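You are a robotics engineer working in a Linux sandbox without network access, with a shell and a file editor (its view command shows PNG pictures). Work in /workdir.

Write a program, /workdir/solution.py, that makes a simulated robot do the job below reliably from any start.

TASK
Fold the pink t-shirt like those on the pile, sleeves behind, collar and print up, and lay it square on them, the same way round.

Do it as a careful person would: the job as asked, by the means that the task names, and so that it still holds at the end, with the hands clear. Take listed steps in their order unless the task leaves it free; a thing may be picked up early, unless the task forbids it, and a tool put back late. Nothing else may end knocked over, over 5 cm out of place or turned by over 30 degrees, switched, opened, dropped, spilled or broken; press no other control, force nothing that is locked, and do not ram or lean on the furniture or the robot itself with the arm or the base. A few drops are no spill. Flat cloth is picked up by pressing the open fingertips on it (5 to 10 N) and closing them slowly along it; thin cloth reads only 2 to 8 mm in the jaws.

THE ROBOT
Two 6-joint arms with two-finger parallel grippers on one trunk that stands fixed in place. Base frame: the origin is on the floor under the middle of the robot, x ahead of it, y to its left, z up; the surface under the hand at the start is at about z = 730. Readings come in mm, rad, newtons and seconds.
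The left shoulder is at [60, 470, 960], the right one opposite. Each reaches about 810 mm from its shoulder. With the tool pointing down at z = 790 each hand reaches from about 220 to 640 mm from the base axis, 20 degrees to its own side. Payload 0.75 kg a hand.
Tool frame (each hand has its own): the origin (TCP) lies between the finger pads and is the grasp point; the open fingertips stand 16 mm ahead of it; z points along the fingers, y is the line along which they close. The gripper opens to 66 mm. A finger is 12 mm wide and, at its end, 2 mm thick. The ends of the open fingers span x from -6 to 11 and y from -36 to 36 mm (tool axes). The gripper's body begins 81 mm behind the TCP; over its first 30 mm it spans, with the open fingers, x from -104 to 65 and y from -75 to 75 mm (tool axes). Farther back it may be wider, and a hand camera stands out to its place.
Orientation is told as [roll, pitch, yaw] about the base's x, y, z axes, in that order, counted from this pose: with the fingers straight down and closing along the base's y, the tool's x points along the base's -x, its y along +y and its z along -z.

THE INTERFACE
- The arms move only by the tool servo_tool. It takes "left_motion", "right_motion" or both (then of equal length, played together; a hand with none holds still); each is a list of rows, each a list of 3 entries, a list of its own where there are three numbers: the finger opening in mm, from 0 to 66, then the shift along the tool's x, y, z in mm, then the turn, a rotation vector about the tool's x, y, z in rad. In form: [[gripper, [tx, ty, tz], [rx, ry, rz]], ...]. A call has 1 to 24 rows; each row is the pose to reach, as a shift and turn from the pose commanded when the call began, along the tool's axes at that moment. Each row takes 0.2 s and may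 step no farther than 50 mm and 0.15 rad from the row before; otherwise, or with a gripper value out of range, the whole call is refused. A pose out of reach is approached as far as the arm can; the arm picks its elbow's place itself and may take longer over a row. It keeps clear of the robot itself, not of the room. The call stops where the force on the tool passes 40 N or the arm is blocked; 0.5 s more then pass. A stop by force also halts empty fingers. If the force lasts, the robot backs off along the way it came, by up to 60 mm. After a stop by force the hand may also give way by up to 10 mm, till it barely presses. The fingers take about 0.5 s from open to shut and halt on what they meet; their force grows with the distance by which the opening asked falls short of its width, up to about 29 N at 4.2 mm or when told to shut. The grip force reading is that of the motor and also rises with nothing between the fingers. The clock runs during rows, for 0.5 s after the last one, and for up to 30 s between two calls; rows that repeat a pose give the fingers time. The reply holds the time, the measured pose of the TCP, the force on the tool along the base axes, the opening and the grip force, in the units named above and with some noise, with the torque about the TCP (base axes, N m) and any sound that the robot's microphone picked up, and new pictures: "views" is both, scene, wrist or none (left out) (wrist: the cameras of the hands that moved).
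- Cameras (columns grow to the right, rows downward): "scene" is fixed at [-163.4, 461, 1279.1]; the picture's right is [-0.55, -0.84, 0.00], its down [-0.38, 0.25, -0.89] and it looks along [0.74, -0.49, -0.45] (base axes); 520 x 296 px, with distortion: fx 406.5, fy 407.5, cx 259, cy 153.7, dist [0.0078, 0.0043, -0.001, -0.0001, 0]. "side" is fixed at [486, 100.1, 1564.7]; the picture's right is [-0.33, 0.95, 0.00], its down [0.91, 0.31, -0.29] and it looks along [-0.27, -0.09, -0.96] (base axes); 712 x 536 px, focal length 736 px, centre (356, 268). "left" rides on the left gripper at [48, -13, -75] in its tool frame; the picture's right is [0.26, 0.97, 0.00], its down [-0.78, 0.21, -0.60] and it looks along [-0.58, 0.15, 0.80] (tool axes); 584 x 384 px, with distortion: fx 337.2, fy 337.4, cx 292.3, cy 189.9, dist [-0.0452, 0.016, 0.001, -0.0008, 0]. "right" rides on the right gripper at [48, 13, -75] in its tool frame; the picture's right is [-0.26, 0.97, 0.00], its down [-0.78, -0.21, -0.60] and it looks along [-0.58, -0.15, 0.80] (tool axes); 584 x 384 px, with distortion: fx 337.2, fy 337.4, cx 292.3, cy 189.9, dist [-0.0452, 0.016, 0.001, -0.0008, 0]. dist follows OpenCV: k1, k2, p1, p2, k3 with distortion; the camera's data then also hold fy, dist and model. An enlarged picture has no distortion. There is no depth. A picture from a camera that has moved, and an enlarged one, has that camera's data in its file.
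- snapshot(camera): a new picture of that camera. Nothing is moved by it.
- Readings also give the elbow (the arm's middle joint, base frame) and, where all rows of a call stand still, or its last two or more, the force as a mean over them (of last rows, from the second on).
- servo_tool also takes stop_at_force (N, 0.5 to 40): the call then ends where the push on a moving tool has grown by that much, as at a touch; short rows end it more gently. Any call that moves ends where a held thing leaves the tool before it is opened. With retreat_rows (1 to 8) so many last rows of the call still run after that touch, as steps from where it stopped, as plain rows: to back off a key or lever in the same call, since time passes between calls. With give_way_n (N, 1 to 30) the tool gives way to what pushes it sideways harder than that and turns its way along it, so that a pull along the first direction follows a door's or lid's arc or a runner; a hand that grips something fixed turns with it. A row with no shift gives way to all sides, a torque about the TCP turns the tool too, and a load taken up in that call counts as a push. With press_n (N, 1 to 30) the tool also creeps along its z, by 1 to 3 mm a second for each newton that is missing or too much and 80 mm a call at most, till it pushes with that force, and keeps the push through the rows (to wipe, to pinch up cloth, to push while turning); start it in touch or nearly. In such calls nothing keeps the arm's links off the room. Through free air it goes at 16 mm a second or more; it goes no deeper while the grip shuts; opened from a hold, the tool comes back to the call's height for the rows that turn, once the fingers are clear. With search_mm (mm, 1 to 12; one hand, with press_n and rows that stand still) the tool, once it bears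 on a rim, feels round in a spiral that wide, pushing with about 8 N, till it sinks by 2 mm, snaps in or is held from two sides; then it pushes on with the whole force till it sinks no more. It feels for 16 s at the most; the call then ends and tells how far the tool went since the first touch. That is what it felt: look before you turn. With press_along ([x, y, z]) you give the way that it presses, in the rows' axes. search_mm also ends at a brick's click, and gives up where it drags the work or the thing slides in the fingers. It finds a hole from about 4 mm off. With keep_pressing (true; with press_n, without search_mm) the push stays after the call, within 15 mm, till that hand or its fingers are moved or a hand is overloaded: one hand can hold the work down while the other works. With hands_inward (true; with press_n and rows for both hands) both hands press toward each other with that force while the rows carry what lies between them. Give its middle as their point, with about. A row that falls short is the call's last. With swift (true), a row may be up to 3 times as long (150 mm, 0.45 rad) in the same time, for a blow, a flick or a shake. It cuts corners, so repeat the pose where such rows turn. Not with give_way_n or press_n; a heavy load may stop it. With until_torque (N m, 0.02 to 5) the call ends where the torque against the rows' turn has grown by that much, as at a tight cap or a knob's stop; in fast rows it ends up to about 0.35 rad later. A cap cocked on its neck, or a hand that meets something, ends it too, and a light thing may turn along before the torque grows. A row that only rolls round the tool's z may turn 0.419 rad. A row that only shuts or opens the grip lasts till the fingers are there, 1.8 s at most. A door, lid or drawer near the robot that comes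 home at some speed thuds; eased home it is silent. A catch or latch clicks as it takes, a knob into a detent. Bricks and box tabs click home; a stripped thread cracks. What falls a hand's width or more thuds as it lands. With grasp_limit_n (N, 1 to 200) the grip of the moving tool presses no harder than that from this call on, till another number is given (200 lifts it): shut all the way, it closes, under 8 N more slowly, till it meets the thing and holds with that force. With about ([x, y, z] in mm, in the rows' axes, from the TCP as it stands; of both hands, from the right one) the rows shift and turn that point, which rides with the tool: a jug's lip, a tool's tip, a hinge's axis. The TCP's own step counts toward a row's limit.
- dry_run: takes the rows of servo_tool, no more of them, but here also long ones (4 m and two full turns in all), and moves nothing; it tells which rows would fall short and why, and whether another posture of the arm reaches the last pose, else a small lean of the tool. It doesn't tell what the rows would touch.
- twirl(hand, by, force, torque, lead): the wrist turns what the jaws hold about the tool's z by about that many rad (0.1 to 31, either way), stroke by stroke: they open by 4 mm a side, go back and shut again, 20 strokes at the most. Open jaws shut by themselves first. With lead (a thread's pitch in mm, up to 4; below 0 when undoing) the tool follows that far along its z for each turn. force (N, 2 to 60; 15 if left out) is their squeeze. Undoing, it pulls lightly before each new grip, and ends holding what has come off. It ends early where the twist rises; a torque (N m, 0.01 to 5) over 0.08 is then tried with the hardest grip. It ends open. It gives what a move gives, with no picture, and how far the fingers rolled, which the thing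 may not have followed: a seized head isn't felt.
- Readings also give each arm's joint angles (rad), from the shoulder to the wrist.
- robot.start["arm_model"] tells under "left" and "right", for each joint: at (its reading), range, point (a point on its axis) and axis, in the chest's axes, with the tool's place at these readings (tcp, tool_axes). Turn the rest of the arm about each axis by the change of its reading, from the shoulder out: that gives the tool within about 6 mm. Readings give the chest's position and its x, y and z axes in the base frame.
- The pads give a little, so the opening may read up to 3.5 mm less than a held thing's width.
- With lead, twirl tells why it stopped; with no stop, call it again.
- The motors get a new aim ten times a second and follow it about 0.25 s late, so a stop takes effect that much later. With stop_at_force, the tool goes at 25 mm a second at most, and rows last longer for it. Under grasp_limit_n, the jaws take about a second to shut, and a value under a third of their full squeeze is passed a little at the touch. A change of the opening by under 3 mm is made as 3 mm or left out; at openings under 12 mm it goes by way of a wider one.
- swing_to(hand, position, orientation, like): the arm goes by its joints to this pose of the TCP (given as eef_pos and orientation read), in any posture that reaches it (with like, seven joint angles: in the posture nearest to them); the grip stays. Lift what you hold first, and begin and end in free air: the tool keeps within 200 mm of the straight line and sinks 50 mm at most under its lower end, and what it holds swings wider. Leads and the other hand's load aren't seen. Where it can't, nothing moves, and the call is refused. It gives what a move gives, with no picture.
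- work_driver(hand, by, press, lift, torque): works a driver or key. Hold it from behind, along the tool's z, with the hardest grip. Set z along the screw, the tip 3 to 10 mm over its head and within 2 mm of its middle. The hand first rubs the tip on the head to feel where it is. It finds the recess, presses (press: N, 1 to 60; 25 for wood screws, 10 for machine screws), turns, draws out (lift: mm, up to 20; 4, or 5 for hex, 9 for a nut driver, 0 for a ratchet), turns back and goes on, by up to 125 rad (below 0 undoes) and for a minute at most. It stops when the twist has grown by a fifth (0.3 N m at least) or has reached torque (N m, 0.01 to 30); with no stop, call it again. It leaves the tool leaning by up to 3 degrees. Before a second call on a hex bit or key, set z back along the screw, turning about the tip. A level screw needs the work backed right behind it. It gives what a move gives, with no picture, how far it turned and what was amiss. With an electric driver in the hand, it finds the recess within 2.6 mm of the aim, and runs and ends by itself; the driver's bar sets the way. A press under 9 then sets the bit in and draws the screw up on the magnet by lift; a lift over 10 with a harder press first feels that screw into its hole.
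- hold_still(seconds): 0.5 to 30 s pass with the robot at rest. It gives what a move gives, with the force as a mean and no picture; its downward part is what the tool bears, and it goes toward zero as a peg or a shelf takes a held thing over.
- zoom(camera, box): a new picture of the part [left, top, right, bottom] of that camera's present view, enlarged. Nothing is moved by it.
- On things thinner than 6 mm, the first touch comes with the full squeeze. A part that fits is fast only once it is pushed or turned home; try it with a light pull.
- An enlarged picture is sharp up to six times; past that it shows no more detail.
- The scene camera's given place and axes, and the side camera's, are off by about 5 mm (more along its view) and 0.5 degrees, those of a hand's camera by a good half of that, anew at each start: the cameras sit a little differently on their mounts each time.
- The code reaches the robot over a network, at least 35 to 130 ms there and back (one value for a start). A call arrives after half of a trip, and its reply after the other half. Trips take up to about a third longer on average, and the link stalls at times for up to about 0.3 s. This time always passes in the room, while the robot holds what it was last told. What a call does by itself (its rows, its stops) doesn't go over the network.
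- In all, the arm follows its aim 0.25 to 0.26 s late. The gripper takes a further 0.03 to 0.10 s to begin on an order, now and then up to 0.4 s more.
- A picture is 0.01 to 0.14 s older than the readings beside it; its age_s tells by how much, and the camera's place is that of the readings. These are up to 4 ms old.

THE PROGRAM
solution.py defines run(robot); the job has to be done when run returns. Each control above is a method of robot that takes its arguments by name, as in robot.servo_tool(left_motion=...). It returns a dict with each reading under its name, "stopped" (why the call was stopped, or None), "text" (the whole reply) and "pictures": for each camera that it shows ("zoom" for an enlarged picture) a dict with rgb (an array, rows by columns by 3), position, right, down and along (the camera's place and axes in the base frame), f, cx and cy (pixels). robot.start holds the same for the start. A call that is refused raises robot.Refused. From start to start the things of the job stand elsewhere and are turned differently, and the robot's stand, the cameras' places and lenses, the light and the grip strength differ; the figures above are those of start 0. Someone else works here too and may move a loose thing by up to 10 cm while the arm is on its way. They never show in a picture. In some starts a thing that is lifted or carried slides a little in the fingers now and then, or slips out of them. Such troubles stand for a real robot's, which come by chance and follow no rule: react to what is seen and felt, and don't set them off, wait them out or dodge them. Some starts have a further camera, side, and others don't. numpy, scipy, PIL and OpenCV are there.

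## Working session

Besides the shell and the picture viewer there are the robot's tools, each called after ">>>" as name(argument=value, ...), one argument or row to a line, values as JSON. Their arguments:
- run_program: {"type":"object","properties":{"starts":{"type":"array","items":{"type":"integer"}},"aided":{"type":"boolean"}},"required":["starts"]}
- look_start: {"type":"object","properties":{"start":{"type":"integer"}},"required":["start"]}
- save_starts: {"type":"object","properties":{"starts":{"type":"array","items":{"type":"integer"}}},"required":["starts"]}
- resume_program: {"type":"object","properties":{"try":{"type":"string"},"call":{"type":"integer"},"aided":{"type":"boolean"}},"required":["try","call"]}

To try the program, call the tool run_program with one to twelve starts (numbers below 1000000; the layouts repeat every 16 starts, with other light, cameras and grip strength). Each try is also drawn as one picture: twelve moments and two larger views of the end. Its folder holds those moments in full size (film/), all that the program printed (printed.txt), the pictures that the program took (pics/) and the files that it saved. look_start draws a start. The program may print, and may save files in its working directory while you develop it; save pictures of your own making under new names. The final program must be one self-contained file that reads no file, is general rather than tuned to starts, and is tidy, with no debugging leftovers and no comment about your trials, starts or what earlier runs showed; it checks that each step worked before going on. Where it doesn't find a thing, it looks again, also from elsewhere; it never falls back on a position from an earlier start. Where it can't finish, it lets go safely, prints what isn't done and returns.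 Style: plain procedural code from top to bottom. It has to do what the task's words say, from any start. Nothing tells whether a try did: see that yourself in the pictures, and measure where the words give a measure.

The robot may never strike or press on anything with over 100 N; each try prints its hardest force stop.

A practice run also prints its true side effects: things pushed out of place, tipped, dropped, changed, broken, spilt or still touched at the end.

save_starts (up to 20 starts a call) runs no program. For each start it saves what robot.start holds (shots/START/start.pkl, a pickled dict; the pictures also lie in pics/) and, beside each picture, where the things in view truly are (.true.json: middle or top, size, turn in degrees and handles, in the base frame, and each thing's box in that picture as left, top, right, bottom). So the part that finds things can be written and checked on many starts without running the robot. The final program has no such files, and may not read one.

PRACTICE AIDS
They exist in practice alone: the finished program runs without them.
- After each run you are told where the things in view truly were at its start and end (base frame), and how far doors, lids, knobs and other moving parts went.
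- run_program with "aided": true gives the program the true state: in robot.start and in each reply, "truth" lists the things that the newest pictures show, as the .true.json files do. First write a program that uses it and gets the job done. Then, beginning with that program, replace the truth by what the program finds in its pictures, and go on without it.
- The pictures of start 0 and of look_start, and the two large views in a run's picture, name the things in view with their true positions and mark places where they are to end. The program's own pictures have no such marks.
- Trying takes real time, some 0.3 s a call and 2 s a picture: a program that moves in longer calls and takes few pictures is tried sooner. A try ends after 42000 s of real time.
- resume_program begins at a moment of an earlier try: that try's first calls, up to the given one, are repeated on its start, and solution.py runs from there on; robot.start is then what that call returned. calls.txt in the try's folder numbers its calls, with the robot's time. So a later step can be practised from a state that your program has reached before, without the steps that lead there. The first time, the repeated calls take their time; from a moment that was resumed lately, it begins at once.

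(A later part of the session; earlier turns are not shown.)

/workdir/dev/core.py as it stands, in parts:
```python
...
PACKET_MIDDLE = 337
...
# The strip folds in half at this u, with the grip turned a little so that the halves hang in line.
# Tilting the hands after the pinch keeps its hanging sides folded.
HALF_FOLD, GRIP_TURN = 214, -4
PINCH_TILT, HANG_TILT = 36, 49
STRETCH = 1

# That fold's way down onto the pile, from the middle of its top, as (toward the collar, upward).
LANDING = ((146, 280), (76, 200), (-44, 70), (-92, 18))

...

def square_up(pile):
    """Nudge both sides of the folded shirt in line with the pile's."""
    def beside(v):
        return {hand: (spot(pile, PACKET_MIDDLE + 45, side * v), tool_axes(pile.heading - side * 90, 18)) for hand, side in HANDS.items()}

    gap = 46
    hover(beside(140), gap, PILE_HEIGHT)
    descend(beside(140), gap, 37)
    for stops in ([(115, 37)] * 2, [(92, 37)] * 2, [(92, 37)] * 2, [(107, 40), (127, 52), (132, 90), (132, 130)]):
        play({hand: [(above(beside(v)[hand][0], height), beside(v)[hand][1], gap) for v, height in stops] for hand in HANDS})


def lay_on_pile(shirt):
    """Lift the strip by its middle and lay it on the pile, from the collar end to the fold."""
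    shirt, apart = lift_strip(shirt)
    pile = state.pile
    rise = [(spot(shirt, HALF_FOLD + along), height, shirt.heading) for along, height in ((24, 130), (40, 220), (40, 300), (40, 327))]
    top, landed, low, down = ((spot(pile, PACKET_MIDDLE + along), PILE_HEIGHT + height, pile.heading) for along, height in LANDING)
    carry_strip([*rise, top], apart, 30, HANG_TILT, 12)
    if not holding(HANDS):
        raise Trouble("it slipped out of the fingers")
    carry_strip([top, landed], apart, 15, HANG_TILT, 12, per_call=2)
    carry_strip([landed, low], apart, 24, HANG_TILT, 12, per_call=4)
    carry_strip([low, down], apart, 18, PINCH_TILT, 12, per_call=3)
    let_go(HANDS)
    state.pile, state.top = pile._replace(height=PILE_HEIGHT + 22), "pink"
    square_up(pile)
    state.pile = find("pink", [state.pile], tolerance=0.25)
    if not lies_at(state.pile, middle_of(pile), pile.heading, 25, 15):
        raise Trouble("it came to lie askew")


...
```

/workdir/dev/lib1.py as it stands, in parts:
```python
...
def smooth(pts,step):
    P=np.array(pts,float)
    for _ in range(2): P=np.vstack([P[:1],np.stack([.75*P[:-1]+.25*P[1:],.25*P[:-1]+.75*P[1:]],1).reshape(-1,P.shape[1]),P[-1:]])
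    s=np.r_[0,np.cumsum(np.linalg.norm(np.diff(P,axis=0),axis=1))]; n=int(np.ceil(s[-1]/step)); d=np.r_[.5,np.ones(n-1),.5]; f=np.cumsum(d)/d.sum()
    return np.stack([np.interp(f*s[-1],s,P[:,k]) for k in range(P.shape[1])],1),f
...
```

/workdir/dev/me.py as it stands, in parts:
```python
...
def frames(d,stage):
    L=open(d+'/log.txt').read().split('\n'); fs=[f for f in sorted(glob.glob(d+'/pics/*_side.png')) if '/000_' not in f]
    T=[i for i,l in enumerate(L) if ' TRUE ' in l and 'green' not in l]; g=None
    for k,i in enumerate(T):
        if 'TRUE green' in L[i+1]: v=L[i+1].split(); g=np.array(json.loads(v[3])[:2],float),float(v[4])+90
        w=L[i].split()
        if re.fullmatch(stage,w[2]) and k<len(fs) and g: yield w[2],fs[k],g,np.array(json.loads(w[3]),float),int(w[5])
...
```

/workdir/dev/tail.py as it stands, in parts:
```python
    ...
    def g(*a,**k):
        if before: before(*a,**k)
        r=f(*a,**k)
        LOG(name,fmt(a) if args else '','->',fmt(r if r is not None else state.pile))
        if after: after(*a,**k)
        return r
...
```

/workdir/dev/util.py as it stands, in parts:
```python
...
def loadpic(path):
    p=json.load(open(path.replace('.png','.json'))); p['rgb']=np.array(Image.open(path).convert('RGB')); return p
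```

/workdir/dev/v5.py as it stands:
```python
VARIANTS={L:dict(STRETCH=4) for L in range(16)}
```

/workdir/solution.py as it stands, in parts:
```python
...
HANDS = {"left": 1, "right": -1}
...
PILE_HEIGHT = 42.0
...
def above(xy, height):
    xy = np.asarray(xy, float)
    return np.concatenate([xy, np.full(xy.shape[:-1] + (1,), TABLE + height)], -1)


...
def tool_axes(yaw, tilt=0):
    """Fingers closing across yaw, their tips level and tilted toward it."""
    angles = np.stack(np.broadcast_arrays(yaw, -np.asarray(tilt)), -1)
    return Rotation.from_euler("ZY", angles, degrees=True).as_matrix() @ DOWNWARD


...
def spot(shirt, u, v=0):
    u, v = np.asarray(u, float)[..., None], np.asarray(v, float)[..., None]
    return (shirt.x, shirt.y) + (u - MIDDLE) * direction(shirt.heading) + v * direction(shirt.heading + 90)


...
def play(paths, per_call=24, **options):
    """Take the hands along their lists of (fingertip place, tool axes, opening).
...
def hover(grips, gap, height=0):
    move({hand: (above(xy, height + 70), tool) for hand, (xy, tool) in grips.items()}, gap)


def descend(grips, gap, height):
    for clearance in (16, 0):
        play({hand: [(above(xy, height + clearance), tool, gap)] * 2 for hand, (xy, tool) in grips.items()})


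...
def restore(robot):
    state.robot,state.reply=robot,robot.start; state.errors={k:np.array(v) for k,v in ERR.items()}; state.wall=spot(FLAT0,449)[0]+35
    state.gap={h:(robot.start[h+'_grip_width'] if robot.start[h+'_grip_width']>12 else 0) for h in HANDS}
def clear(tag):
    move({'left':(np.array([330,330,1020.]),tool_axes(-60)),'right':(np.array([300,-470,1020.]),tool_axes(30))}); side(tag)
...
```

View /workdir/dev/a.png

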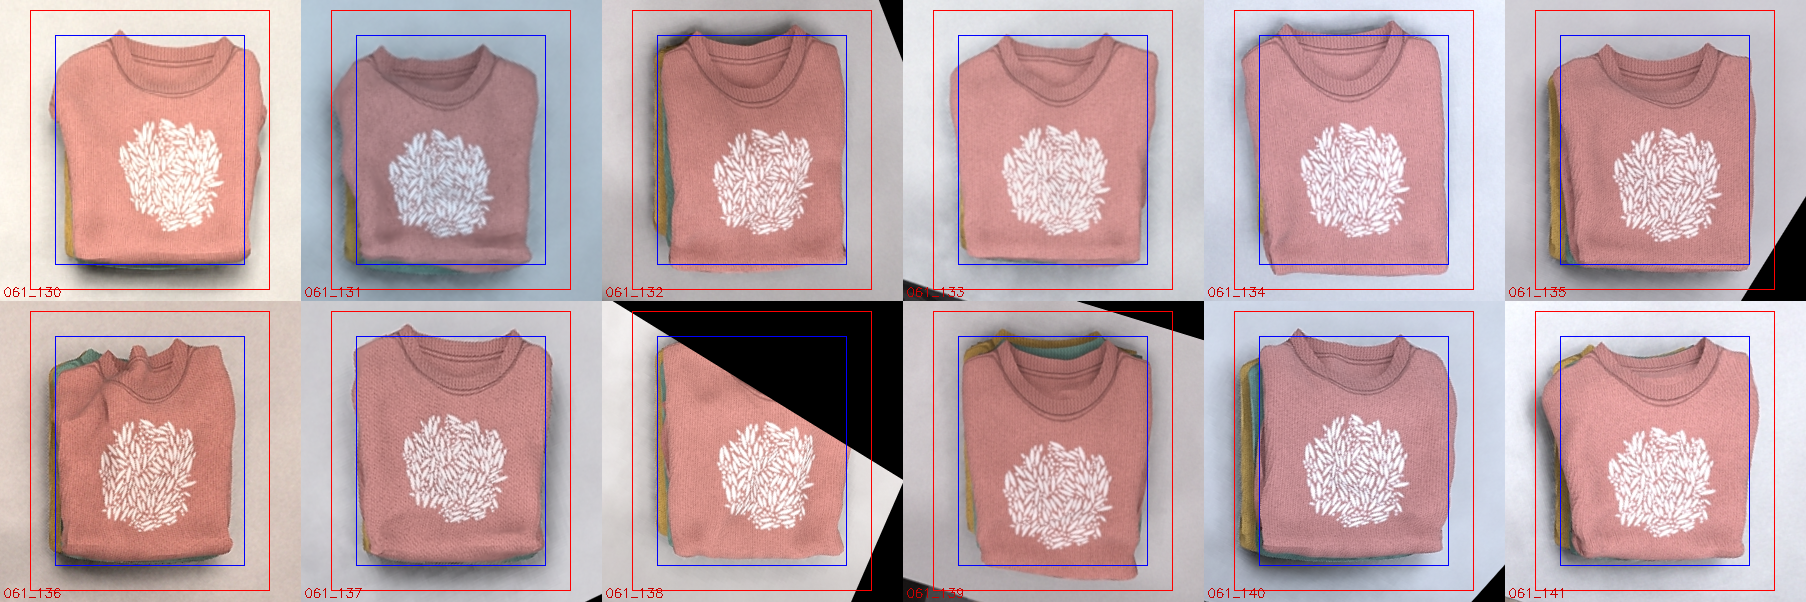

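```bash
cd /workdir/dev; grep -h -A1 "^SIDE_FOLDS" core_04*.py core_05*.py | cut -c1-130; for r in $(ls ../runs | cut -c1-3 | sort -u | awk '$1>=35'); do echo -n "$r n=$(ls -d ../runs/${r}_* | wc -l): "; for d in ../runs/${r}_*; do head -1 $d/printed.txt 2>/dev/null | sed 's/^L -\?[0-9]* //' | cut -c1-110; done | sort | uniq -c | head -3 | tr '\n' ';' | tr -s ' '; echo; done; cat xn.py; cat mk.sh
```

```text
SIDE_FOLDS = ((76, 69, [(148, 163), (126, 121), (62, 46), (12, 17), (-16, 12)]),
              (78, 78, [(145, 158), (123, 116), (42, 54), (4, 24), (-8, 12)]))
--
SIDE_FOLDS = ((74, 70, [(148, 163), (126, 121), (62, 46), (12, 17), (-16, 12)]),
              (78, 74, [(145, 158), (123, 116), (42, 54), (4, 24), (-8, 12)]))
--
SIDE_FOLDS = ((68, 69, [(148, 163), (126, 121), (62, 46), (12, 17), (-16, 12)]),
              (73, 76, [(145, 158), (123, 116), (42, 54), (4, 24), (-8, 12)]))
--
SIDE_FOLDS = ((70, 68, [(148, 163), (126, 121), (62, 46), (12, 17), (-16, 12)]),
              (77, 75, [(145, 158), (123, 116), (42, 54), (4, 24), (-8, 12)]))
--
SIDE_FOLDS = ((73, 69, [(160, 177), (134, 130), (62, 46), (12, 17), (-16, 12)]),
              (78, 74, [(145, 158), (123, 116), (42, 54), (4, 24), (-8, 12)]))
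--
SIDE_FOLDS = ((68, 68, [(148, 163), (126, 121), (62, 46), (12, 17), (-16, 12)]),
              (74, 75, [(145, 158), (123, 116), (42, 54), (4, 24), (-8, 12)]))
--
SIDE_FOLDS = ((69, 62, [(148, 163), (126, 121), (62, 46), (12, 17), (-16, 12)]),
              (75, 72, [(145, 158), (123, 116), (42, 54), (4, 24), (-8, 12)]))
--
SIDE_FOLDS = ((70, 70, [(148, 163), (126, 121), (62, 46), (12, 17), (-16, 12)]),
              (75, 76, [(145, 158), (123, 116), (42, 54), (4, 24), (-8, 12)]))
035 n=1:  1 {'SPLIT': 1, 'SIDE_FOLDS': ((76, 72, 148, 163, 16), (81, 80, 150, 172, 8))};
036 n=1:  1 {'SPLIT': 1, 'MID': (0, ((42, 54), (4, 24)))};
037 n=1:  1 {'SPLIT': 1, 'MID': (0, ((42, 54), (4, 24))), 'SIDE_FOLDS': ((76, 72, 148, 163, 16), (79, 74, 158, 150, 8))};
038 n=12:  12 {};
042 n=12:  12 {};
043 n=12:  12 {};
044 n=12:  12 {};
045 n=1:  1 {'SH': Shirt(x=399, y=44, heading=88, folds=0, width=89, taper=0, start=1, height=2), 'CUTS': ((0, 3), (3, 5),;
046 n=1:  1 L 3;
047 n=1:  1 L 3;
048 n=12:  12 {};
049 n=12:  12 {};
050 n=12:  12 {};
051 n=1:  1 {};
052 n=12: 
053 n=1:  1 {'NUDGES': [((405, 405), 80, 47, 12, 46), ((405, 405), 68, 47, 12, 46)]};
054 n=1:  1 {'NUDGES': [((405, 405), 80, 47, 40, 46), ((405, 405), 68, 47, 40, 46), ((405, 405), 56, 47, 40, 46)]};
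055 n=12:  12 {};
056 n=1:  1 {'LINE': -6, 'YAW': -6};
057 n=1:  1 {'LINE': 6, 'YAW': 6};
058 n=1:  1 {'LINE': -5, 'YAW': -5};
059 n=12:  12 {};
060 n=12:  12 {'STRETCH': -5};
061 n=12:  12 {'STRETCH': 4};
def profile(pile):
    views=look_at({h:above(middle_of(pile)+(0,s*55),PILE_HEIGHT+22) for h,s in HANDS.items()},330,0)+take_views(['scene'])
    u,v=np.meshgrid(np.arange(245,430,20),np.arange(-140,141,2),indexing='ij'); seen=evidence(views,'pink',PILE_HEIGHT+14)
    P=(spot(pile,u,v)-GRID[0,0])/CELL; m=ndimage.map_coordinates(seen,[P[...,0],P[...,1]],order=1)>0
    print('L',*['%3d'%x for x in np.where(m,v,0).max(1)],' R',*['%3d'%x for x in -np.where(m,v,0).min(1)])
def nudge(pile,us,depth,z,tilt,gap):
    def beside(v):
        return {hand:(spot(pile,us[hand=='right'],side*v),tool_axes(pile.heading-side*90,tilt)) for hand,side in HANDS.items()}
    hover(beside(140),gap,PILE_HEIGHT); descend(beside(140),gap,z)
    for stops in ([(115,z)]*2,[(depth,z)]*2,[(depth,z)]*2,[(107,z+3),(127,z+15),(132,90),(132,130)]):
        play({hand:[(above(beside(v)[hand][0],h),beside(v)[hand][1],gap) for v,h in stops] for hand in HANDS})
def resumed(robot):
    restore(robot)
    for a in NUDGES:
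        nudge(PILE,*a); profile(PILE); clear('stand_clear')
#!/bin/bash
# mk.sh RUN_startN xfile "dict(...)" : builds a resume program
[ -f st_$1.py ] || python3 rs.py $1 > st_$1.py
(cat core.py tail.py st_$1.py $2; echo "V=$3"; echo "globals().update(V); VARIANTS={k:V for k in range(-1,16)}") > ../solution.py
```

```bash
cd /workdir/dev; cat me.py; cat nu.py | head -30
```

```text
# me.py RUN[,RUN..] [stage[:n]] -> packet measures in the pile's frame from the side camera; a.png with upright views
import sys,glob,re,json,numpy as np,cv2
from util import *
from scipy import ndimage
def frames(d,stage):
    L=open(d+'/log.txt').read().split('\n'); fs=[f for f in sorted(glob.glob(d+'/pics/*_side.png')) if '/000_' not in f]
    T=[i for i,l in enumerate(L) if ' TRUE ' in l and 'green' not in l]; g=None
    for k,i in enumerate(T):
        if 'TRUE green' in L[i+1]: v=L[i+1].split(); g=np.array(json.loads(v[3])[:2],float),float(v[4])+90
        w=L[i].split()
        if re.fullmatch(stage,w[2]) and k<len(fs) and g: yield w[2],fs[k],g,np.array(json.loads(w[3]),float),int(w[5])
def measure(f,g,C,top,z=786):
    p=loadpic(f); a=np.radians(g[1]); E=np.array([[np.cos(a),np.sin(a)],[-np.sin(a),np.cos(a)]])
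    U,V=np.meshgrid(np.arange(150,-151,-1.),np.arange(150,-151,-1.),indexing='ij'); P=np.dstack([g[0]+np.dstack([U,V])@E,0*U+z])-p['position']
    D=P@p['along']; X,Y=p['f']*(P@p['right'])/D+p['cx'],p['f']*(P@p['down'])/D+p['cy']
    im=cv2.remap(np.array(p['rgb'],np.uint8),X.astype('f4'),Y.astype('f4'),cv2.INTER_LINEAR); ok=im.sum(2)>0
    r=cv2.GaussianBlur(im.astype('f4'),(0,0),1)+4; red,yel=np.log(r[...,0]/r[...,1]),np.log(r[...,1]/r[...,2]); rim=ok&((abs(U)>142)|(abs(V)>142))
    red-=np.median(red[rim]); yel-=np.median(yel[rim]); m=((red-1.3*np.maximum(yel-.04,0)>.15) if z>780 else (red<-.1))&ok
    lab,n=ndimage.label(m); m=ndimage.binary_fill_holes(lab==(1+np.argmax(np.bincount(lab.ravel())[1:]) if n else 0)); cut=(ndimage.binary_dilation(m,iterations=3)&~ok).any()
    rows=[i for i in range(301) if m[i].sum()>120]; Lf=np.array([V[i][m[i]].max() for i in rows]); Rt=np.array([V[i][m[i]].min() for i in rows]); W=Lf-Rt
    near,far=U[m].min(),U[m].max(); bw=Lf.max()-Rt.min(); n=(C[4,:2]-g[0])@E.T
    txt='size %3.0fx%3.0f w %3.0f/%3.0f/%3.0f edges L%+3.0f R%+3.0f N%+3.0f F%+3.0f out %2.0f,%2.0f fill %.2f neck %3.0f,%3.0f h%d%s'%(bw,far-near,W[-30],np.median(W),W.max(),Lf.max()-94.5,-Rt.min()-94.5,-near-114.5,far-114.5,Lf.max()-np.median(Lf),np.median(Rt)-Rt.min(),m.sum()/bw/(far-near),*n,top-772,' CUT'*int(cut))
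    for k,col in((0,(0,0,255)),(25,(255,0,0))): cv2.rectangle(im,(int(55.5-k),int(35.5-k)),(int(244.5+k),int(264.5+k)),col,1)
    return txt,im
if __name__=='__main__':
    stage,*nth=(sys.argv[2] if len(sys.argv)>2 else 'stand_clear:0').split(':'); ims=[]
    for run in sys.argv[1].split(','):
        for d in sorted(glob.glob(f'/workdir/runs/{run}*'),key=lambda d:int(d.split('start')[1])):
            F=list(frames(d,stage)); F=[F[int(nth[0])]] if nth and F else F
            for tag,f,g,C,top in F:
                t,im=measure(f,g,C,top); nm=d.split('/')[-1].replace('start',''); note=open(d+'/printed.txt').readline().strip().replace("'",'').split('{')[-1][:-1].replace(' ','').replace('_TILT','')[:44]
                print(nm,'' if nth else tag,t,note); cv2.putText(im,nm+' '+('' if nth else tag),(3,296),0,.42,(200,0,0)); ims.append(im)
    c=min(6,len(ims))
    while len(ims)%c: ims.append(ims[0]*0)
    Image.fromarray(np.vstack([np.hstack(ims[i:i+c]) for i in range(0,len(ims),c)])).save('/workdir/dev/a.png')
# effect of the nudge: edges at U=15..75 before (held) and after (stand_clear); length features
import sys,glob,re,json,numpy as np,cv2
from me import *
def prof(f,g):
    _,im=None,None
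    p=loadpic(f); a=np.radians(g[1]); E=np.array([[np.cos(a),np.sin(a)],[-np.sin(a),np.cos(a)]])
    U,V=np.meshgrid(np.arange(10,90,10.),np.arange(150,-151,-1.),indexing='ij'); P=np.dstack([g[0]+np.dstack([U,V])@E,0*U+782])-p['position']
    D=P@p['along']; X,Y=p['f']*(P@p['right'])/D+p['cx'],p['f']*(P@p['down'])/D+p['cy']
    r=cv2.remap(cv2.GaussianBlur(np.array(p['rgb'],'f4'),(0,0),.8),X.astype('f4'),Y.astype('f4'),cv2.INTER_LINEAR); ok=(r.sum(2)>0).all(1); r+=4
    red,yel=np.log(r[...,0]/r[...,1]),np.log(r[...,1]/r[...,2]); rim=(abs(V)>142)&ok[:,None]
    if not rim.any(): return np.full((2,8),np.nan)
    m=(red-np.median(red[rim])-1.3*np.maximum(yel-np.median(yel[rim])-.04,0)>.15)&(r.max(2)>60)
    return np.where(ok,[np.where(m,V,0).max(1),-np.where(m,V,0).min(1)],np.nan)
R=[]
for run in sys.argv[1].split(','):
  for d in sorted(glob.glob(f'../runs/{run}_*')):
    A=list(frames(d,'held')); B=list(frames(d,'stand_clear'))
    if not A or not B: continue
    a,b=prof(A[-1][1],A[-1][2]),prof(B[0][1],B[0][2]); ok=~np.isnan(a+b)
    for s in(0,1):
        if ok[s].sum()>4: R.append((s,a[s][ok[s]].max(),b[s][ok[s]].max()))
R=np.array(R)
for s in(0,1):
  for lo,hi in((70,92),(92,100),(100,108),(108,116),(116,145)):
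    m=(R[:,0]==s)&(R[:,1]>=lo)&(R[:,1]<hi)
    if m.any(): print('LR'[s],lo,hi,m.sum(),'before %.0f after %.0f±%.0f'%(R[m,1].mean(),R[m,2].mean(),R[m,2].std()))
```

```bash
cd /workdir/dev; cat > ep.py <<'E'
# ep.py RUNS -> outline profiles of the laid packets, overlaid; where the widest point lies
import sys,glob,numpy as np,cv2
from me import *
def mask(f,g,z=786):
    p=loadpic(f); a=np.radians(g[1]); E=np.array([[np.cos(a),np.sin(a)],[-np.sin(a),np.cos(a)]])
    U,V=np.meshgrid(np.arange(150,-151,-1.),np.arange(150,-151,-1.),indexing='ij'); P=np.dstack([g[0]+np.dstack([U,V])@E,0*U+z])-p['position']
    D=P@p['along']; X,Y=p['f']*(P@p['right'])/D+p['cx'],p['f']*(P@p['down'])/D+p['cy']
    im=cv2.remap(np.array(p['rgb'],np.uint8),X.astype('f4'),Y.astype('f4'),cv2.INTER_LINEAR); ok=im.sum(2)>0
    r=cv2.GaussianBlur(im.astype('f4'),(0,0),1)+4; red,yel=np.log(r[...,0]/r[...,1]),np.log(r[...,1]/r[...,2]); rim=ok&((abs(U)>142)|(abs(V)>142))
    red-=np.median(red[rim]); yel-=np.median(yel[rim]); m=(red-1.3*np.maximum(yel-.04,0)>.15)&ok
    lab,n=ndimage.label(m); m=ndimage.binary_fill_holes(lab==(1+np.argmax(np.bincount(lab.ravel())[1:]) if n else 0))
    return m,U,V,ok
if __name__=='__main__':
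  R=[];N=[]
  for run in sys.argv[1].split(','):
    for d in sorted(glob.glob(f'../runs/{run}_*')):
        try: F=list(frames(d,'stand_clear'))[:1]
        except Exception: continue
        if not F: continue
        m,U,V,ok=mask(F[0][1],F[0][2])
        if (ndimage.binary_dilation(m,iterations=3)&~ok).any() or m.sum()<20000: continue
        rows=np.arange(50,251,10); R.append([[V[i][m[i]].max() if m[i].any() else np.nan for i in rows],[-V[i][m[i]].min() if m[i].any() else np.nan for i in rows]]); N.append(d[8:])
  R=np.array(R); print(len(R),'u',*['%4d'%(150-i) for i in rows])
  for s in (0,1):
    for q in (10,50,90): print('LR'[s],'%2d '%q,*['%4.0f'%x for x in np.nanpercentile(R[:,s],q,axis=0)])
    big=np.nanmax(R[:,s],1)>106; print('  widest at u (when >106):',sorted((150-rows[np.nanargmax(R[big,s],1)]).tolist()))
E
python3 ep.py 048,049,050; python3 ep.py 059,061
```

```text
27 u  100   90   80   70   60   50   40   30   20   10    0  -10  -20  -30  -40  -50  -60  -70  -80  -90 -100
L 10    54   70   81   81   83   84   84   84   84   85   85   84   83   82   81   80   79   78   77   76   75
L 50    72   86   91   91   91   92   96   94   93   93   92   92   93   91   88   86   85   83   84   84   82
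L 90    93   97  100  100  104  106  105  103  105  105  105  105  104  103  100   98   95   93   91   91   90
  widest at u (when >106): [-10, 0, 40, 60]
R 10    59   73   89   89   89   88   88   87   85   83   83   82   81   81   81   80   79   79   79   77   76
R 50    77   91   96   96   96   96   96   96   95   93   93   92   92   91   91   89   88   88   86   85   84
R 90    95  101  102  102  103  104  104  103  102  100  101  101  100   99   99   99   99   98   98   97   95
  widest at u (when >106): [40, 40, 50]
22 u  100   90   80   70   60   50   40   30   20   10    0  -10  -20  -30  -40  -50  -60  -70  -80  -90 -100
L 10    52   67   78   77   83   85   82   81   84   84   82   81   80   79   78   76   77   77   77   76   75
L 50    66   87   92   94   95   96   96   94   92   92   93   92   91   88   88   88   87   87   85   84   83
L 90    95   97  100  107  112  114  111  108  104  102  100   99   98   99   99   96   94   95   93   94   91
  widest at u (when >106): [50, 50, 50, 90]
R 10    56   73   82   84   85   86   86   86   86   86   86   82   84   85   85   85   85   83   79   81   78
R 50    76   88   94   96   97   98   98   98   97   95   94   94   93   92   91   91   90   90   88   87   87
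R 90    95  104  103  102  103  103  106  104  101   99   99  101   99   97   98   97   97   96   95   95   95
  widest at u (when >106): [40, 50]
```

```bash
cd /workdir/dev; cat cn.py rs.py; python3 cn.py 061_start130 lay_on_pile; python3 cn.py 061_start141 lay_on_pile; grep -n -B22 -A3 " lay_on_pile (" ../runs/061_start130/log.txt | cut -c1-150
```

```text
# cn.py RUN_start stage -> call number at which that stage's log line was written
import sys,re
d='/workdir/runs/'+sys.argv[1]; t=[float(l.split()[0]) for l in open(d+'/log.txt') if re.match(r' *[\d.]+ '+sys.argv[2]+' ',l)][-1]
print(sys.argv[1],max(int(l.split()[0]) for l in open(d+'/calls.txt') if float(l.split()[1])<=t+0.25 and (float(l.split()[1])<=t+0.05 or 'snap' in l)))
# rs.py RUN_start -> python literals of the calibration and last estimates, for resumed experiments
import sys,glob,re,json,numpy as np,core
from core import *
from util import loadpic,shot
def literals(run):
    d='/workdir/runs/'+run; L=open(d+'/log.txt').read().split('\n')
    e=[l for l in L if 'ERRORS ' in l]
    if e: errors=e[0].split('ERRORS ')[1]
    else:
        s0=shot(int(run.split('start')[1])); state.errors={"left": np.zeros(15), "right": np.zeros(15), "scene": np.zeros(6)}; V=[]
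        for f in [f for f in sorted(glob.glob(d+'/pics/*.png')) if '/000_' not in f][3:10]:
            c=f[:-4].split('_')[-1]; p=loadpic(f)
            if c in HANDS:
                ax=lambda p:np.array([p['right'],p['down'],p['along']]).T; q=s0['pictures'][c]; state.reply=s0; t0,R0=reading(c)
                R=Rotation.from_matrix(ax(p)@ax(q).T@R0).as_matrix(); t=np.array(p['position'])-R@R0.T@(np.array(q['position'])-t0)
                state.reply={c+'_eef_pos':t-16*R[:,2],c+'_orientation':Rotation.from_matrix(R@DOWNWARD).as_euler('xyz')}
            V.append(describe(c,p))
        S=Shirt(*map(int,re.search(r'survey \(\) -> S\(([^)]*)',' '.join(L))[1].split(','))); print('#',calibrate(V,S)[:3],S[:3],file=sys.stderr)
        errors=str({k:np.round(v,5).tolist() for k,v in state.errors.items()})
    g=lambda n,k=-1:'Shirt(%s)'%re.findall(r'\d '+n+r' \([^\n]*-> S\(([^)]*)\)','\n'.join(L))[k]
    return f"ERR={errors}\nFLAT0={g('survey')}\nSTRIP={g('slide_shirt')}\nPILE={g('draw_pile')}\nHOME={g('find_pile')}\n"
if __name__=='__main__': print(literals(sys.argv[1]))
061_start130 142
061_start141 161
156-131.1     . 2  l[285,-135,792]w5.9/25F[-2,8,2] r[316,-223,790]w6.2/26F[4,2,0]
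157-131.1 carry_strip  -> S(282,-184,19,2,89,0,225,34)
158-131.1   lean ['[-31,-12,0,-73]', '[38,1,0,113]']
159-131.1   TRUE carry [[425,-94,775],[471,-202,777],[422,-111,782],[443,-117,774],[496,-130,773]] [374,-156,784] 808
160-131.1   TRUE green [389,-149,761] -71.0
161-131.1   TRUE held [[425,-94,775],[471,-202,777],[422,-111,782],[443,-117,774],[496,-130,773]] [374,-156,784] 808
162-131.1   TRUE green [389,-149,761] -71.0
163-137.1     . 2  l[285,-135,791]w23.8/0F[-2,5,1] r[313,-224,789]w24.2/1F[3,0,0]
164-138.5     . 4  l[277,-115,841]w23.8/0F[4,-9,-3] r[312,-246,849]w24.2/0F[3,1,-2]
165-138.5 let_go ({l1,r-1}) -> S(282,-184,19,2,89,0,225,34)
166-140.1     . 5  l[379,0,841]w45.6/0F[-2,1,-2] r[471,-270,844]w46.0/0F[-5,-1,1]
167-141.3     . 3  l[389,-7,798]w45.6/0F[-1,1,2] r[479,-267,786]w46.0/0F[-1,0,3]
168-142.3     . 2  l[388,-3,767]w45.6/0F[0,0,1] r[478,-266,768]w46.0/0F[2,-1,2]
169-143.3     . 2  l[396,-17,762]w45.6/0F[-5,7,2] r[467,-243,766]w46.0/0F[1,0,2]
170-144.3     . 2  l[403,-44,762]w45.6/0F[-7,12,1] r[461,-231,765]w46.0/0F[-2,-4,1]
171-145.2     . 2  l[404,-45,763]w46.0/0F[0,5,0] r[465,-231,765]w46.0/0F[2,-7,1]
172-146.7     . 4  l[378,-15,852]w45.6/0F[0,1,-3] r[460,-244,850]w46.0/0F[0,0,-4]
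173-149.3     . 9  l[304,84,1143]w65.9/0F[-4,8,-7] r[339,-267,1115]w65.9/0F[-1,-1,-2]
174-149.3 search ((),pink,S(282,-184,19,2,89,0,225,64),30) -> S(280,-190,19,2,89,0,225,64)
175-149.3 refine ((),pink,S(280,-190,19,2,89,0,225,64)) -> S(281,-188,19,2,87,28,222,64)
176-149.3 agreement ((),pink,S(281,-188,19,2,87,28,222,64)) -> (0.99,0.02)
177-149.3 agreement ((),pink,S(281,-188,19,2,87,28,222,64)) -> (0.99,0.02)
178:149.3 lay_on_pile (S(425,119,10,2,86,-1,0,10)) -> S(281,-188,19,2,87,28,222,64)
179-149.3   TRUE lay_on_pile [[421,-90,775],[471,-198,777],[419,-107,782],[439,-112,773],[493,-126,773]] [372,-154,784] 815
180-149.3   TRUE green [385,-146,761] -70.0
181-152.2     . 9  l[332,374,1016]w65.9/0F[5,-3,2] r[330,-378,1028]w65.9/0F[5,2,2]
```

```bash
cd /workdir/dev; cat > xn.py <<'E'
def nudge(pile,us,depth,z,tilt,gap):
    def beside(v):
        return {hand:(spot(pile,us[hand=='right'],side*v),tool_axes(pile.heading-side*90,tilt)) for hand,side in HANDS.items()}
    hover(beside(140),gap,PILE_HEIGHT); descend(beside(140),gap,z)
    for stops in ([(115,z)]*2,[(depth,z)]*2,[(depth,z)]*2,[(107,z+3),(127,z+15),(132,90),(132,130)]):
        play({hand:[(above(beside(v)[hand][0],h),beside(v)[hand][1],gap) for v,h in stops] for hand in HANDS})
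def resumed(robot):
    restore(robot); clear('stand_clear')
    for a in NUDGES:
        nudge(PILE,*a); clear('stand_clear')
E
./mk.sh 061_start130 xn.py "dict(NUDGES=[((383,383),92,37,18,16),((383,383),86,45,18,16),((383,383),78,47,18,16)])"; tail -3 ../solution.py
```

```text
        nudge(PILE,*a); clear('stand_clear')
V=dict(NUDGES=[((383,383),92,37,18,16),((383,383),86,45,18,16),((383,383),78,47,18,16)])
globals().update(V); VARIANTS={k:V for k in range(-1,16)}
```

>>> resume_program(
  try="061_start130",
  call=142,
  aided=true,
)

```text
start 130: the program ran to its end; ended at 191 s after 29 calls; force stops 0; side effects: shirt pile was pushed out of place; picture: runs/062_start130/film.png
truly, at the start (base frame, mm): stencilled pink t-shirt middle [446.0, -35.0, 732.0], its own corners (two of the hem, then the upper outer ends) [[213.0, 130.0, 732.0], [216.0, -203.0, 732.0], [563.0, -286.0, 733.0], [559.0, 218.0, 733.0]], the middle of its top edge [649.0, -33.0, 732.0], 100% lying open; folded green t-shirt middle [422.0, -545.0, 761.0], turned -60.0 degrees; folded yellow t-shirt middle [428.0, -540.0, 740.0], turned -62.0 degrees
truly, at the end (base frame, mm): stencilled pink t-shirt middle [366.0, -140.0, 786.0], its own corners (two of the hem, then the upper outer ends) [[410.0, -75.0, 775.0], [463.0, -163.0, 780.0], [408.0, -90.0, 782.0], [429.0, -93.0, 773.0]], the middle of its top edge [483.0, -99.0, 773.0], 28% lying open; shut orange tin middle [258.0, -758.0, 740.0], turned -110.0 degrees; folded green t-shirt middle [378.0, -129.0, 761.0], turned -64.0 degrees
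L 8 {'NUDGES': [((383, 383), 92, 37, 18, 16), ((383, 383), 86, 45, 18, 16), ((383, 383), 78, 47, 18, 16)]}
t 190.5
```

```bash
cd /workdir/dev; rm -f a.png; python3 me.py 062 stand_clear | cut -c1-120; grep "TRUE green" ../runs/062_start130/log.txt
```

```text
062_130 stand_clear size 217x232 w 175/189/217 edges L +6 R+22 N -2 F +4 out 20, 9 fill 0.83 neck 108,-18 h43 NUDGES:[((
062_130 stand_clear size 210x234 w 175/188/209 edges L +4 R+18 N +0 F +4 out 17, 6 fill 0.85 neck 109,-16 h42 NUDGES:[((
062_130 stand_clear size 208x234 w 174/187/206 edges L +4 R+16 N +0 F +4 out 18, 5 fill 0.85 neck 108,-18 h42 NUDGES:[((
062_130 stand_clear size 186x236 w 175/179/185 edges L-18 R+14 N +4 F +4 out  2, 4 fill 0.90 neck 108,-19 h43 NUDGES:[((
152.1   TRUE green [385,-146,761] -70.0
165.0   TRUE green [386,-145,761] -71.0
177.7   TRUE green [385,-142,761] -70.0
190.5   TRUE green [378,-129,761] -64.0
```

View /workdir/dev/a.png

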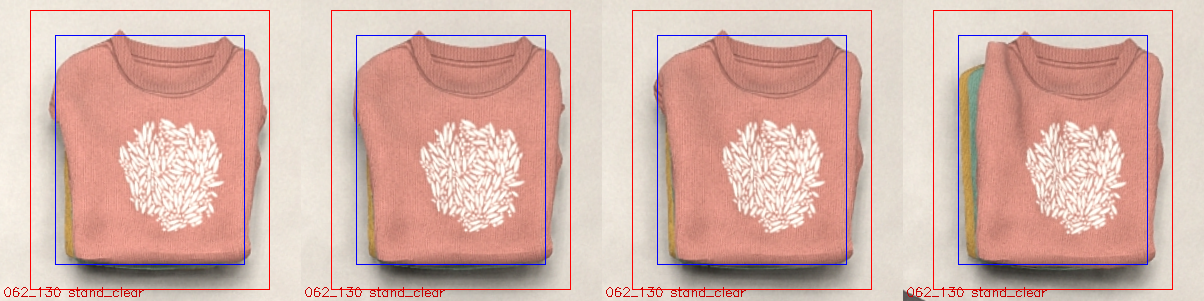

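```bash
cd /workdir/dev; cat > pl.py <<'E'
import sys,glob,numpy as np
from me import *
n=0
for run in sys.argv[1].split(','):
  for d in sorted(glob.glob(f'../runs/{run}_*')):
    A=list(frames(d,'held')); B=list(frames(d,'stand_clear'))
    if not A or not B: continue
    n+=1; a,b=A[-1],B[0]
    def rel(x):
        t=np.radians(x[2][1]); E=np.array([[np.cos(t),np.sin(t)],[-np.sin(t),np.cos(t)]]); return (x[3][:,:2]-x[2][0])@E.T
    if max(a[3][4,2],b[3][4,2])>778 or b[4]>817: print(d[8:],'neck z',a[3][4,2],b[3][4,2],'top',a[4],b[4],'dv',(rel(b)-rel(a))[:,1].round(),'neck v',rel(a)[4,1].round())
print(n)
E
python3 pl.py 048,049,050,055,059,060,061
```

```text
048_start104 neck z 773.0 773.0 top 817 818 dv [-0.  1.  0.  0.  1.] neck v -5.0
048_start83 neck z 782.0 782.0 top 816 818 dv [ 1.  1.  1.  1. -3.] neck v -1.0
049_start109 neck z 776.0 776.0 top 818 818 dv [ 0. -0.  1. -0.  1.] neck v -12.0
049_start111 neck z 781.0 780.0 top 814 814 dv [2. 1. 1. 2. 1.] neck v -4.0
050_start120 neck z 773.0 773.0 top 817 818 dv [-1. -2. -2. -0. -2.] neck v -6.0
059_start135 neck z 773.0 773.0 top 817 819 dv [ 0.  0.  1.  1. -1.] neck v 6.0
059_start137 neck z 781.0 780.0 top 813 813 dv [1. 1. 2. 0. 2.] neck v 15.0
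060_start133 neck z 773.0 773.0 top 825 822 dv [ 1.  0. -0.  0. -1.] neck v 1.0
060_start134 neck z 789.0 786.0 top 816 818 dv [ 1.  1.  1. -0.  1.] neck v 3.0
060_start135 neck z 786.0 782.0 top 825 825 dv [-2. -1. -1.  0. -3.] neck v -3.0
060_start138 neck z 776.0 776.0 top 819 819 dv [-0.  0. -1. -0.  1.] neck v -8.0
060_start139 neck z 776.0 773.0 top 824 825 dv [ 1.  1.  0. -1.  1.] neck v -7.0
060_start141 neck z 782.0 773.0 top 813 814 dv [-1. -0. -1. -2. -1.] neck v 20.0
061_start132 neck z 779.0 778.0 top 815 817 dv [-1.  0. -1. -1. -2.] neck v 6.0
061_start136 neck z 791.0 790.0 top 823 822 dv [-1. -1.  1.  1. -3.] neck v 9.0
83
```

```bash
cd /workdir/dev; ./mk.sh 061_start141 xn.py "dict(NUDGES=[((383,383),92,37,18,16),((383,383),90,44,0,16),((393,393),88,46,0,30)])"; tail -2 ../solution.py
```

```text
V=dict(NUDGES=[((383,383),92,37,18,16),((383,383),90,44,0,16),((393,393),88,46,0,30)])
globals().update(V); VARIANTS={k:V for k in range(-1,16)}
```

>>> resume_program(
  try="061_start141",
  call=161,
  aided=true,
)

```text
start 141: the program ran to its end; ended at 190 s after 17 calls; force stops 1, the hardest at 40 N; side effects: shirt pile was pushed out of place; picture: runs/063_start141/film.png
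truly, at the start (base frame, mm): stencilled pink t-shirt middle [499.0, -105.0, 732.0], its own corners (two of the hem, then the upper outer ends) [[305.0, 103.0, 732.0], [239.0, -223.0, 732.0], [562.0, -375.0, 733.0], [661.0, 120.0, 733.0]], the middle of its top edge [698.0, -145.0, 732.0], 100% lying open; folded green t-shirt middle [474.0, -528.0, 761.0], turned -60.0 degrees; folded yellow t-shirt middle [480.0, -524.0, 740.0], turned -63.0 degrees
truly, at the end (base frame, mm): stencilled pink t-shirt middle [386.0, -142.0, 786.0], its own corners (two of the hem, then the upper outer ends) [[461.0, -89.0, 778.0], [474.0, -143.0, 786.0], [432.0, -85.0, 797.0], [452.0, -134.0, 786.0]], the middle of its top edge [484.0, -113.0, 773.0], 26% lying open; folded green t-shirt middle [396.0, -144.0, 761.0], turned -71.0 degrees; folded yellow t-shirt middle [402.0, -134.0, 740.0], turned -74.0 degrees
L 8 {'NUDGES': [((383, 383), 92, 37, 18, 16), ((383, 383), 90, 44, 0, 16), ((393, 393), 88, 46, 0, 30)]}
ERR Trouble('an arm was stopped on its way')
t 190.2
```

```bash
cd /workdir/dev; rm -f a.png; python3 me.py 063 stand_clear | cut -c1-120; grep -v "TRUE" ../runs/063_start141/log.txt | cut -c1-170 | head -24; grep "TRUE green" ../runs/063_start141/log.txt; grep PILE= st_061_start141.py
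```

```text
063_141 stand_clear size 217x222 w 171/186/217 edges L+20 R +8 N -6 F -2 out 22, 8 fill 0.81 neck  93,  2 h34 NUDGES:[((
063_141 stand_clear size 208x221 w 171/187/208 edges L+10 R +8 N -6 F -2 out 12, 8 fill 0.84 neck  93,  1 h35 NUDGES:[((
168.7     . 9  l[333,326,1019]w66.0/0F[4,-3,0] r[300,-469,1024]w66.0/0F[4,1,2]
172.1     . 12  l[392,12,842]w14.9/0F[-4,6,1] r[475,-267,841]w15.5/0F[-7,-2,0]
173.3     . 3  l[391,0,786]w14.9/0F[1,-1,3] r[480,-260,788]w15.5/0F[1,0,2]
174.2     . 2  l[387,4,767]w14.9/0F[0,-1,1] r[473,-260,767]w15.5/0F[-1,-1,2]
175.2     . 2  l[392,-14,763]w14.9/0F[-5,7,2] r[464,-238,766]w15.5/0F[0,-1,1]
176.3     . 2  l[404,-37,765]w14.9/0F[-6,9,2] r[456,-221,765]w15.5/0F[-5,-4,2]
177.3     . 2  l[404,-40,766]w14.9/0F[-2,5,2] r[461,-218,766]w15.5/0F[-4,-4,1]
178.6     . 4  l[379,-7,846]w14.9/0F[0,0,-3] r[467,-246,849]w15.5/0F[-1,0,-3]
181.9     . 12  l[329,329,1025]w14.9/0F[3,-2,0] r[301,-468,1026]w15.5/0F[4,0,2]
185.1     . 12  l[393,11,840]w14.9/0F[-6,9,1] r[471,-269,840]w15.5/0F[-6,-3,-1]
186.3     . 3  l[391,3,795]w14.9/0F[1,0,2] r[480,-259,794]w15.5/0F[1,0,2]
187.3     . 2  l[387,6,775]w14.9/0F[0,0,2] r[473,-260,774]w15.5/0F[0,-1,3]
188.2     . 2  l[392,-15,769]w14.9/0F[-7,11,2] r[461,-240,771]w15.5/0F[-5,-4,1]
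189.2     . 2  l[402,-17,768]w14.9/0F[-9,20,2] r[470,-236,774]w15.5/0F[-3,-13,1] None ['left hand out of reach, approached as far as the arm can: row 1 (row 1: joint 2 at
190.2     . 1  l[405,-13,778]w14.9/0F[-8,10,0] r[475,-232,780]w15.5/0F[-2,0,1] stopped in row 1 (left hand): the force on the tool passed its limit at 40 N (the readings 
Traceback (most recent call last):
  File "solution.py", line 945, in run
    try: (resumed if 'resumed' in globals() else _run)(Spy(robot))
         ~~~~~~~~~~~~~~~~~~~~~~~~~~~~~~~~~~~~~~~~~~~~~^^^^^^^^^^^^
  File "solution.py", line 975, in resumed
    nudge(PILE,*a); clear('stand_clear')
    ~~~~~^^^^^^^^^
  File "solution.py", line 971, in nudge
    play({hand:[(above(beside(v)[hand][0],h),beside(v)[hand][1],gap) for v,h in stops] for hand in HANDS})
168.7   TRUE green [392,-144,761] -72.0
181.9   TRUE green [396,-144,761] -71.0
PILE=Shirt(280,-177,18,2,89,0,225,34)
```

View /workdir/dev/a.png

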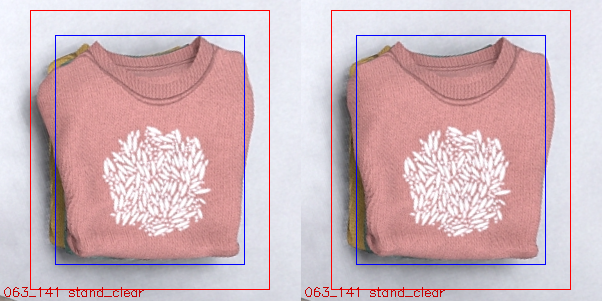

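```bash
cd /workdir/dev; grep "out of reach" ../runs/063_start141/log.txt | cut -c90-520; python3 - <<'E'
s=open('core.py').read()
old=s[s.index("def square_up(pile):"):s.index("def lay_on_pile(shirt):")]
new='''def square_up(pile):
    """Nudge both sides of the folded shirt in line with the pile's, with the fingers wide apart and then close."""
    def beside(v):
        return {hand: (spot(pile, PACKET_MIDDLE + 47, side * v), tool_axes(pile.heading - side * 90, 18)) for hand, side in HANDS.items()}

    for gap in (46, 16):
        hover(beside(140), gap, PILE_HEIGHT)
        descend(beside(140), gap, 37)
        for stops in ([(115, 37)] * 2, [(92, 37)] * 2, [(92, 37)] * 2, [(107, 40), (127, 52), (132, 90), (132, 130)]):
            play({hand: [(above(beside(v)[hand][0], height), beside(v)[hand][1], gap) for v, height in stops] for hand in HANDS})


'''
s=s.replace(old,new)
s=s.replace("""# Tilting the hands after the pinch keeps its hanging sides folded.
HALF_FOLD, GRIP_TURN = 214, -4
PINCH_TILT, HANG_TILT = 36, 49
STRETCH = 1
""","""# Tilting the hands after the pinch keeps its hanging sides folded; drawing each outward keeps it smooth.
HALF_FOLD, GRIP_TURN = 216, -4
PINCH_TILT, HANG_TILT, STRETCH = 36, 49, 3
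""")
s=s.replace("LANDING = ((146, 280), (76, 200), (-44, 70), (-92, 18))","LANDING = ((147, 280), (77, 200), (-43, 70), (-91, 18))")
open('core.py','w').write(s)
E
diff core.py core_059.py; cp core.py core_064.py; cp core.py ../solution.py; echo 'VARIANTS={}' > v5.py; python3 -m pyflakes ../solution.py 2>/dev/null; python3 -c "import ast;ast.parse(open('../solution.py').read())"
```

```text
eft hand out of reach, approached as far as the arm can: row 1 (row 1: joint 2 at its end (1 is at the shoulder); short by 18.0 mm and 0.0 rad)']
 row 1 (left hand): the force on the tool passed its limit at 40 N (the readings are from after the stop); the commanded pose is now the measured one ['left hand out of reach, approached as far as the arm can: row 1 (row 1: joint 2 at its end (1 is at the shoulder); short by 23.0 mm and 0.017 rad)', 'stops so far: 1, the hardest at 40 N', 'stopped in row 1 (left hand): the force on the tool passed its limit at 40 N (the reading
56,58c56,58
< # Tilting the hands after the pinch keeps its hanging sides folded; drawing each outward keeps it smooth.
< HALF_FOLD, GRIP_TURN = 216, -4
< PINCH_TILT, HANG_TILT, STRETCH = 36, 49, 3
---
> # Tilting the hands after the pinch keeps its hanging sides folded.
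> HALF_FOLD, GRIP_TURN = 210, -3
> PINCH_TILT, HANG_TILT = 36, 49
61c61
< LANDING = ((147, 280), (77, 200), (-43, 70), (-91, 18))
---
> LANDING = ((143, 280), (73, 200), (-47, 70), (-96, 18))
748c748
<             apart = np.linalg.norm(pose("left")[0] - pose("right")[0]) / 2 + STRETCH
---
>             apart = np.linalg.norm(pose("left")[0] - pose("right")[0]) / 2 + 1
760c760
<     """Nudge both sides of the folded shirt in line with the pile's, with the fingers wide apart and then close."""
---
>     """Nudge both sides of the folded shirt in line with the pile's."""
762c762
<         return {hand: (spot(pile, PACKET_MIDDLE + 47, side * v), tool_axes(pile.heading - side * 90, 18)) for hand, side in HANDS.items()}
---
>         return {hand: (spot(pile, PACKET_MIDDLE + 45, side * v), tool_axes(pile.heading - side * 90, 18)) for hand, side in HANDS.items()}
764,768c764,768
<     for gap in (46, 16):
<         hover(beside(140), gap, PILE_HEIGHT)
<         descend(beside(140), gap, 37)
<         for stops in ([(115, 37)] * 2, [(92, 37)] * 2, [(92, 37)] * 2, [(107, 40), (127, 52), (132, 90), (132, 130)]):
<             play({hand: [(above(beside(v)[hand][0], height), beside(v)[hand][1], gap) for v, height in stops] for hand in HANDS})
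---
>     gap = 46
>     hover(beside(140), gap, PILE_HEIGHT)
>     descend(beside(140), gap, 37)
>     for stops in ([(115, 37)] * 2, [(92, 37)] * 2, [(92, 37)] * 2, [(107, 40), (127, 52), (132, 90), (132, 130)]):
>         play({hand: [(above(beside(v)[hand][0], height), beside(v)[hand][1], gap) for v, height in stops] for hand in HANDS})
```

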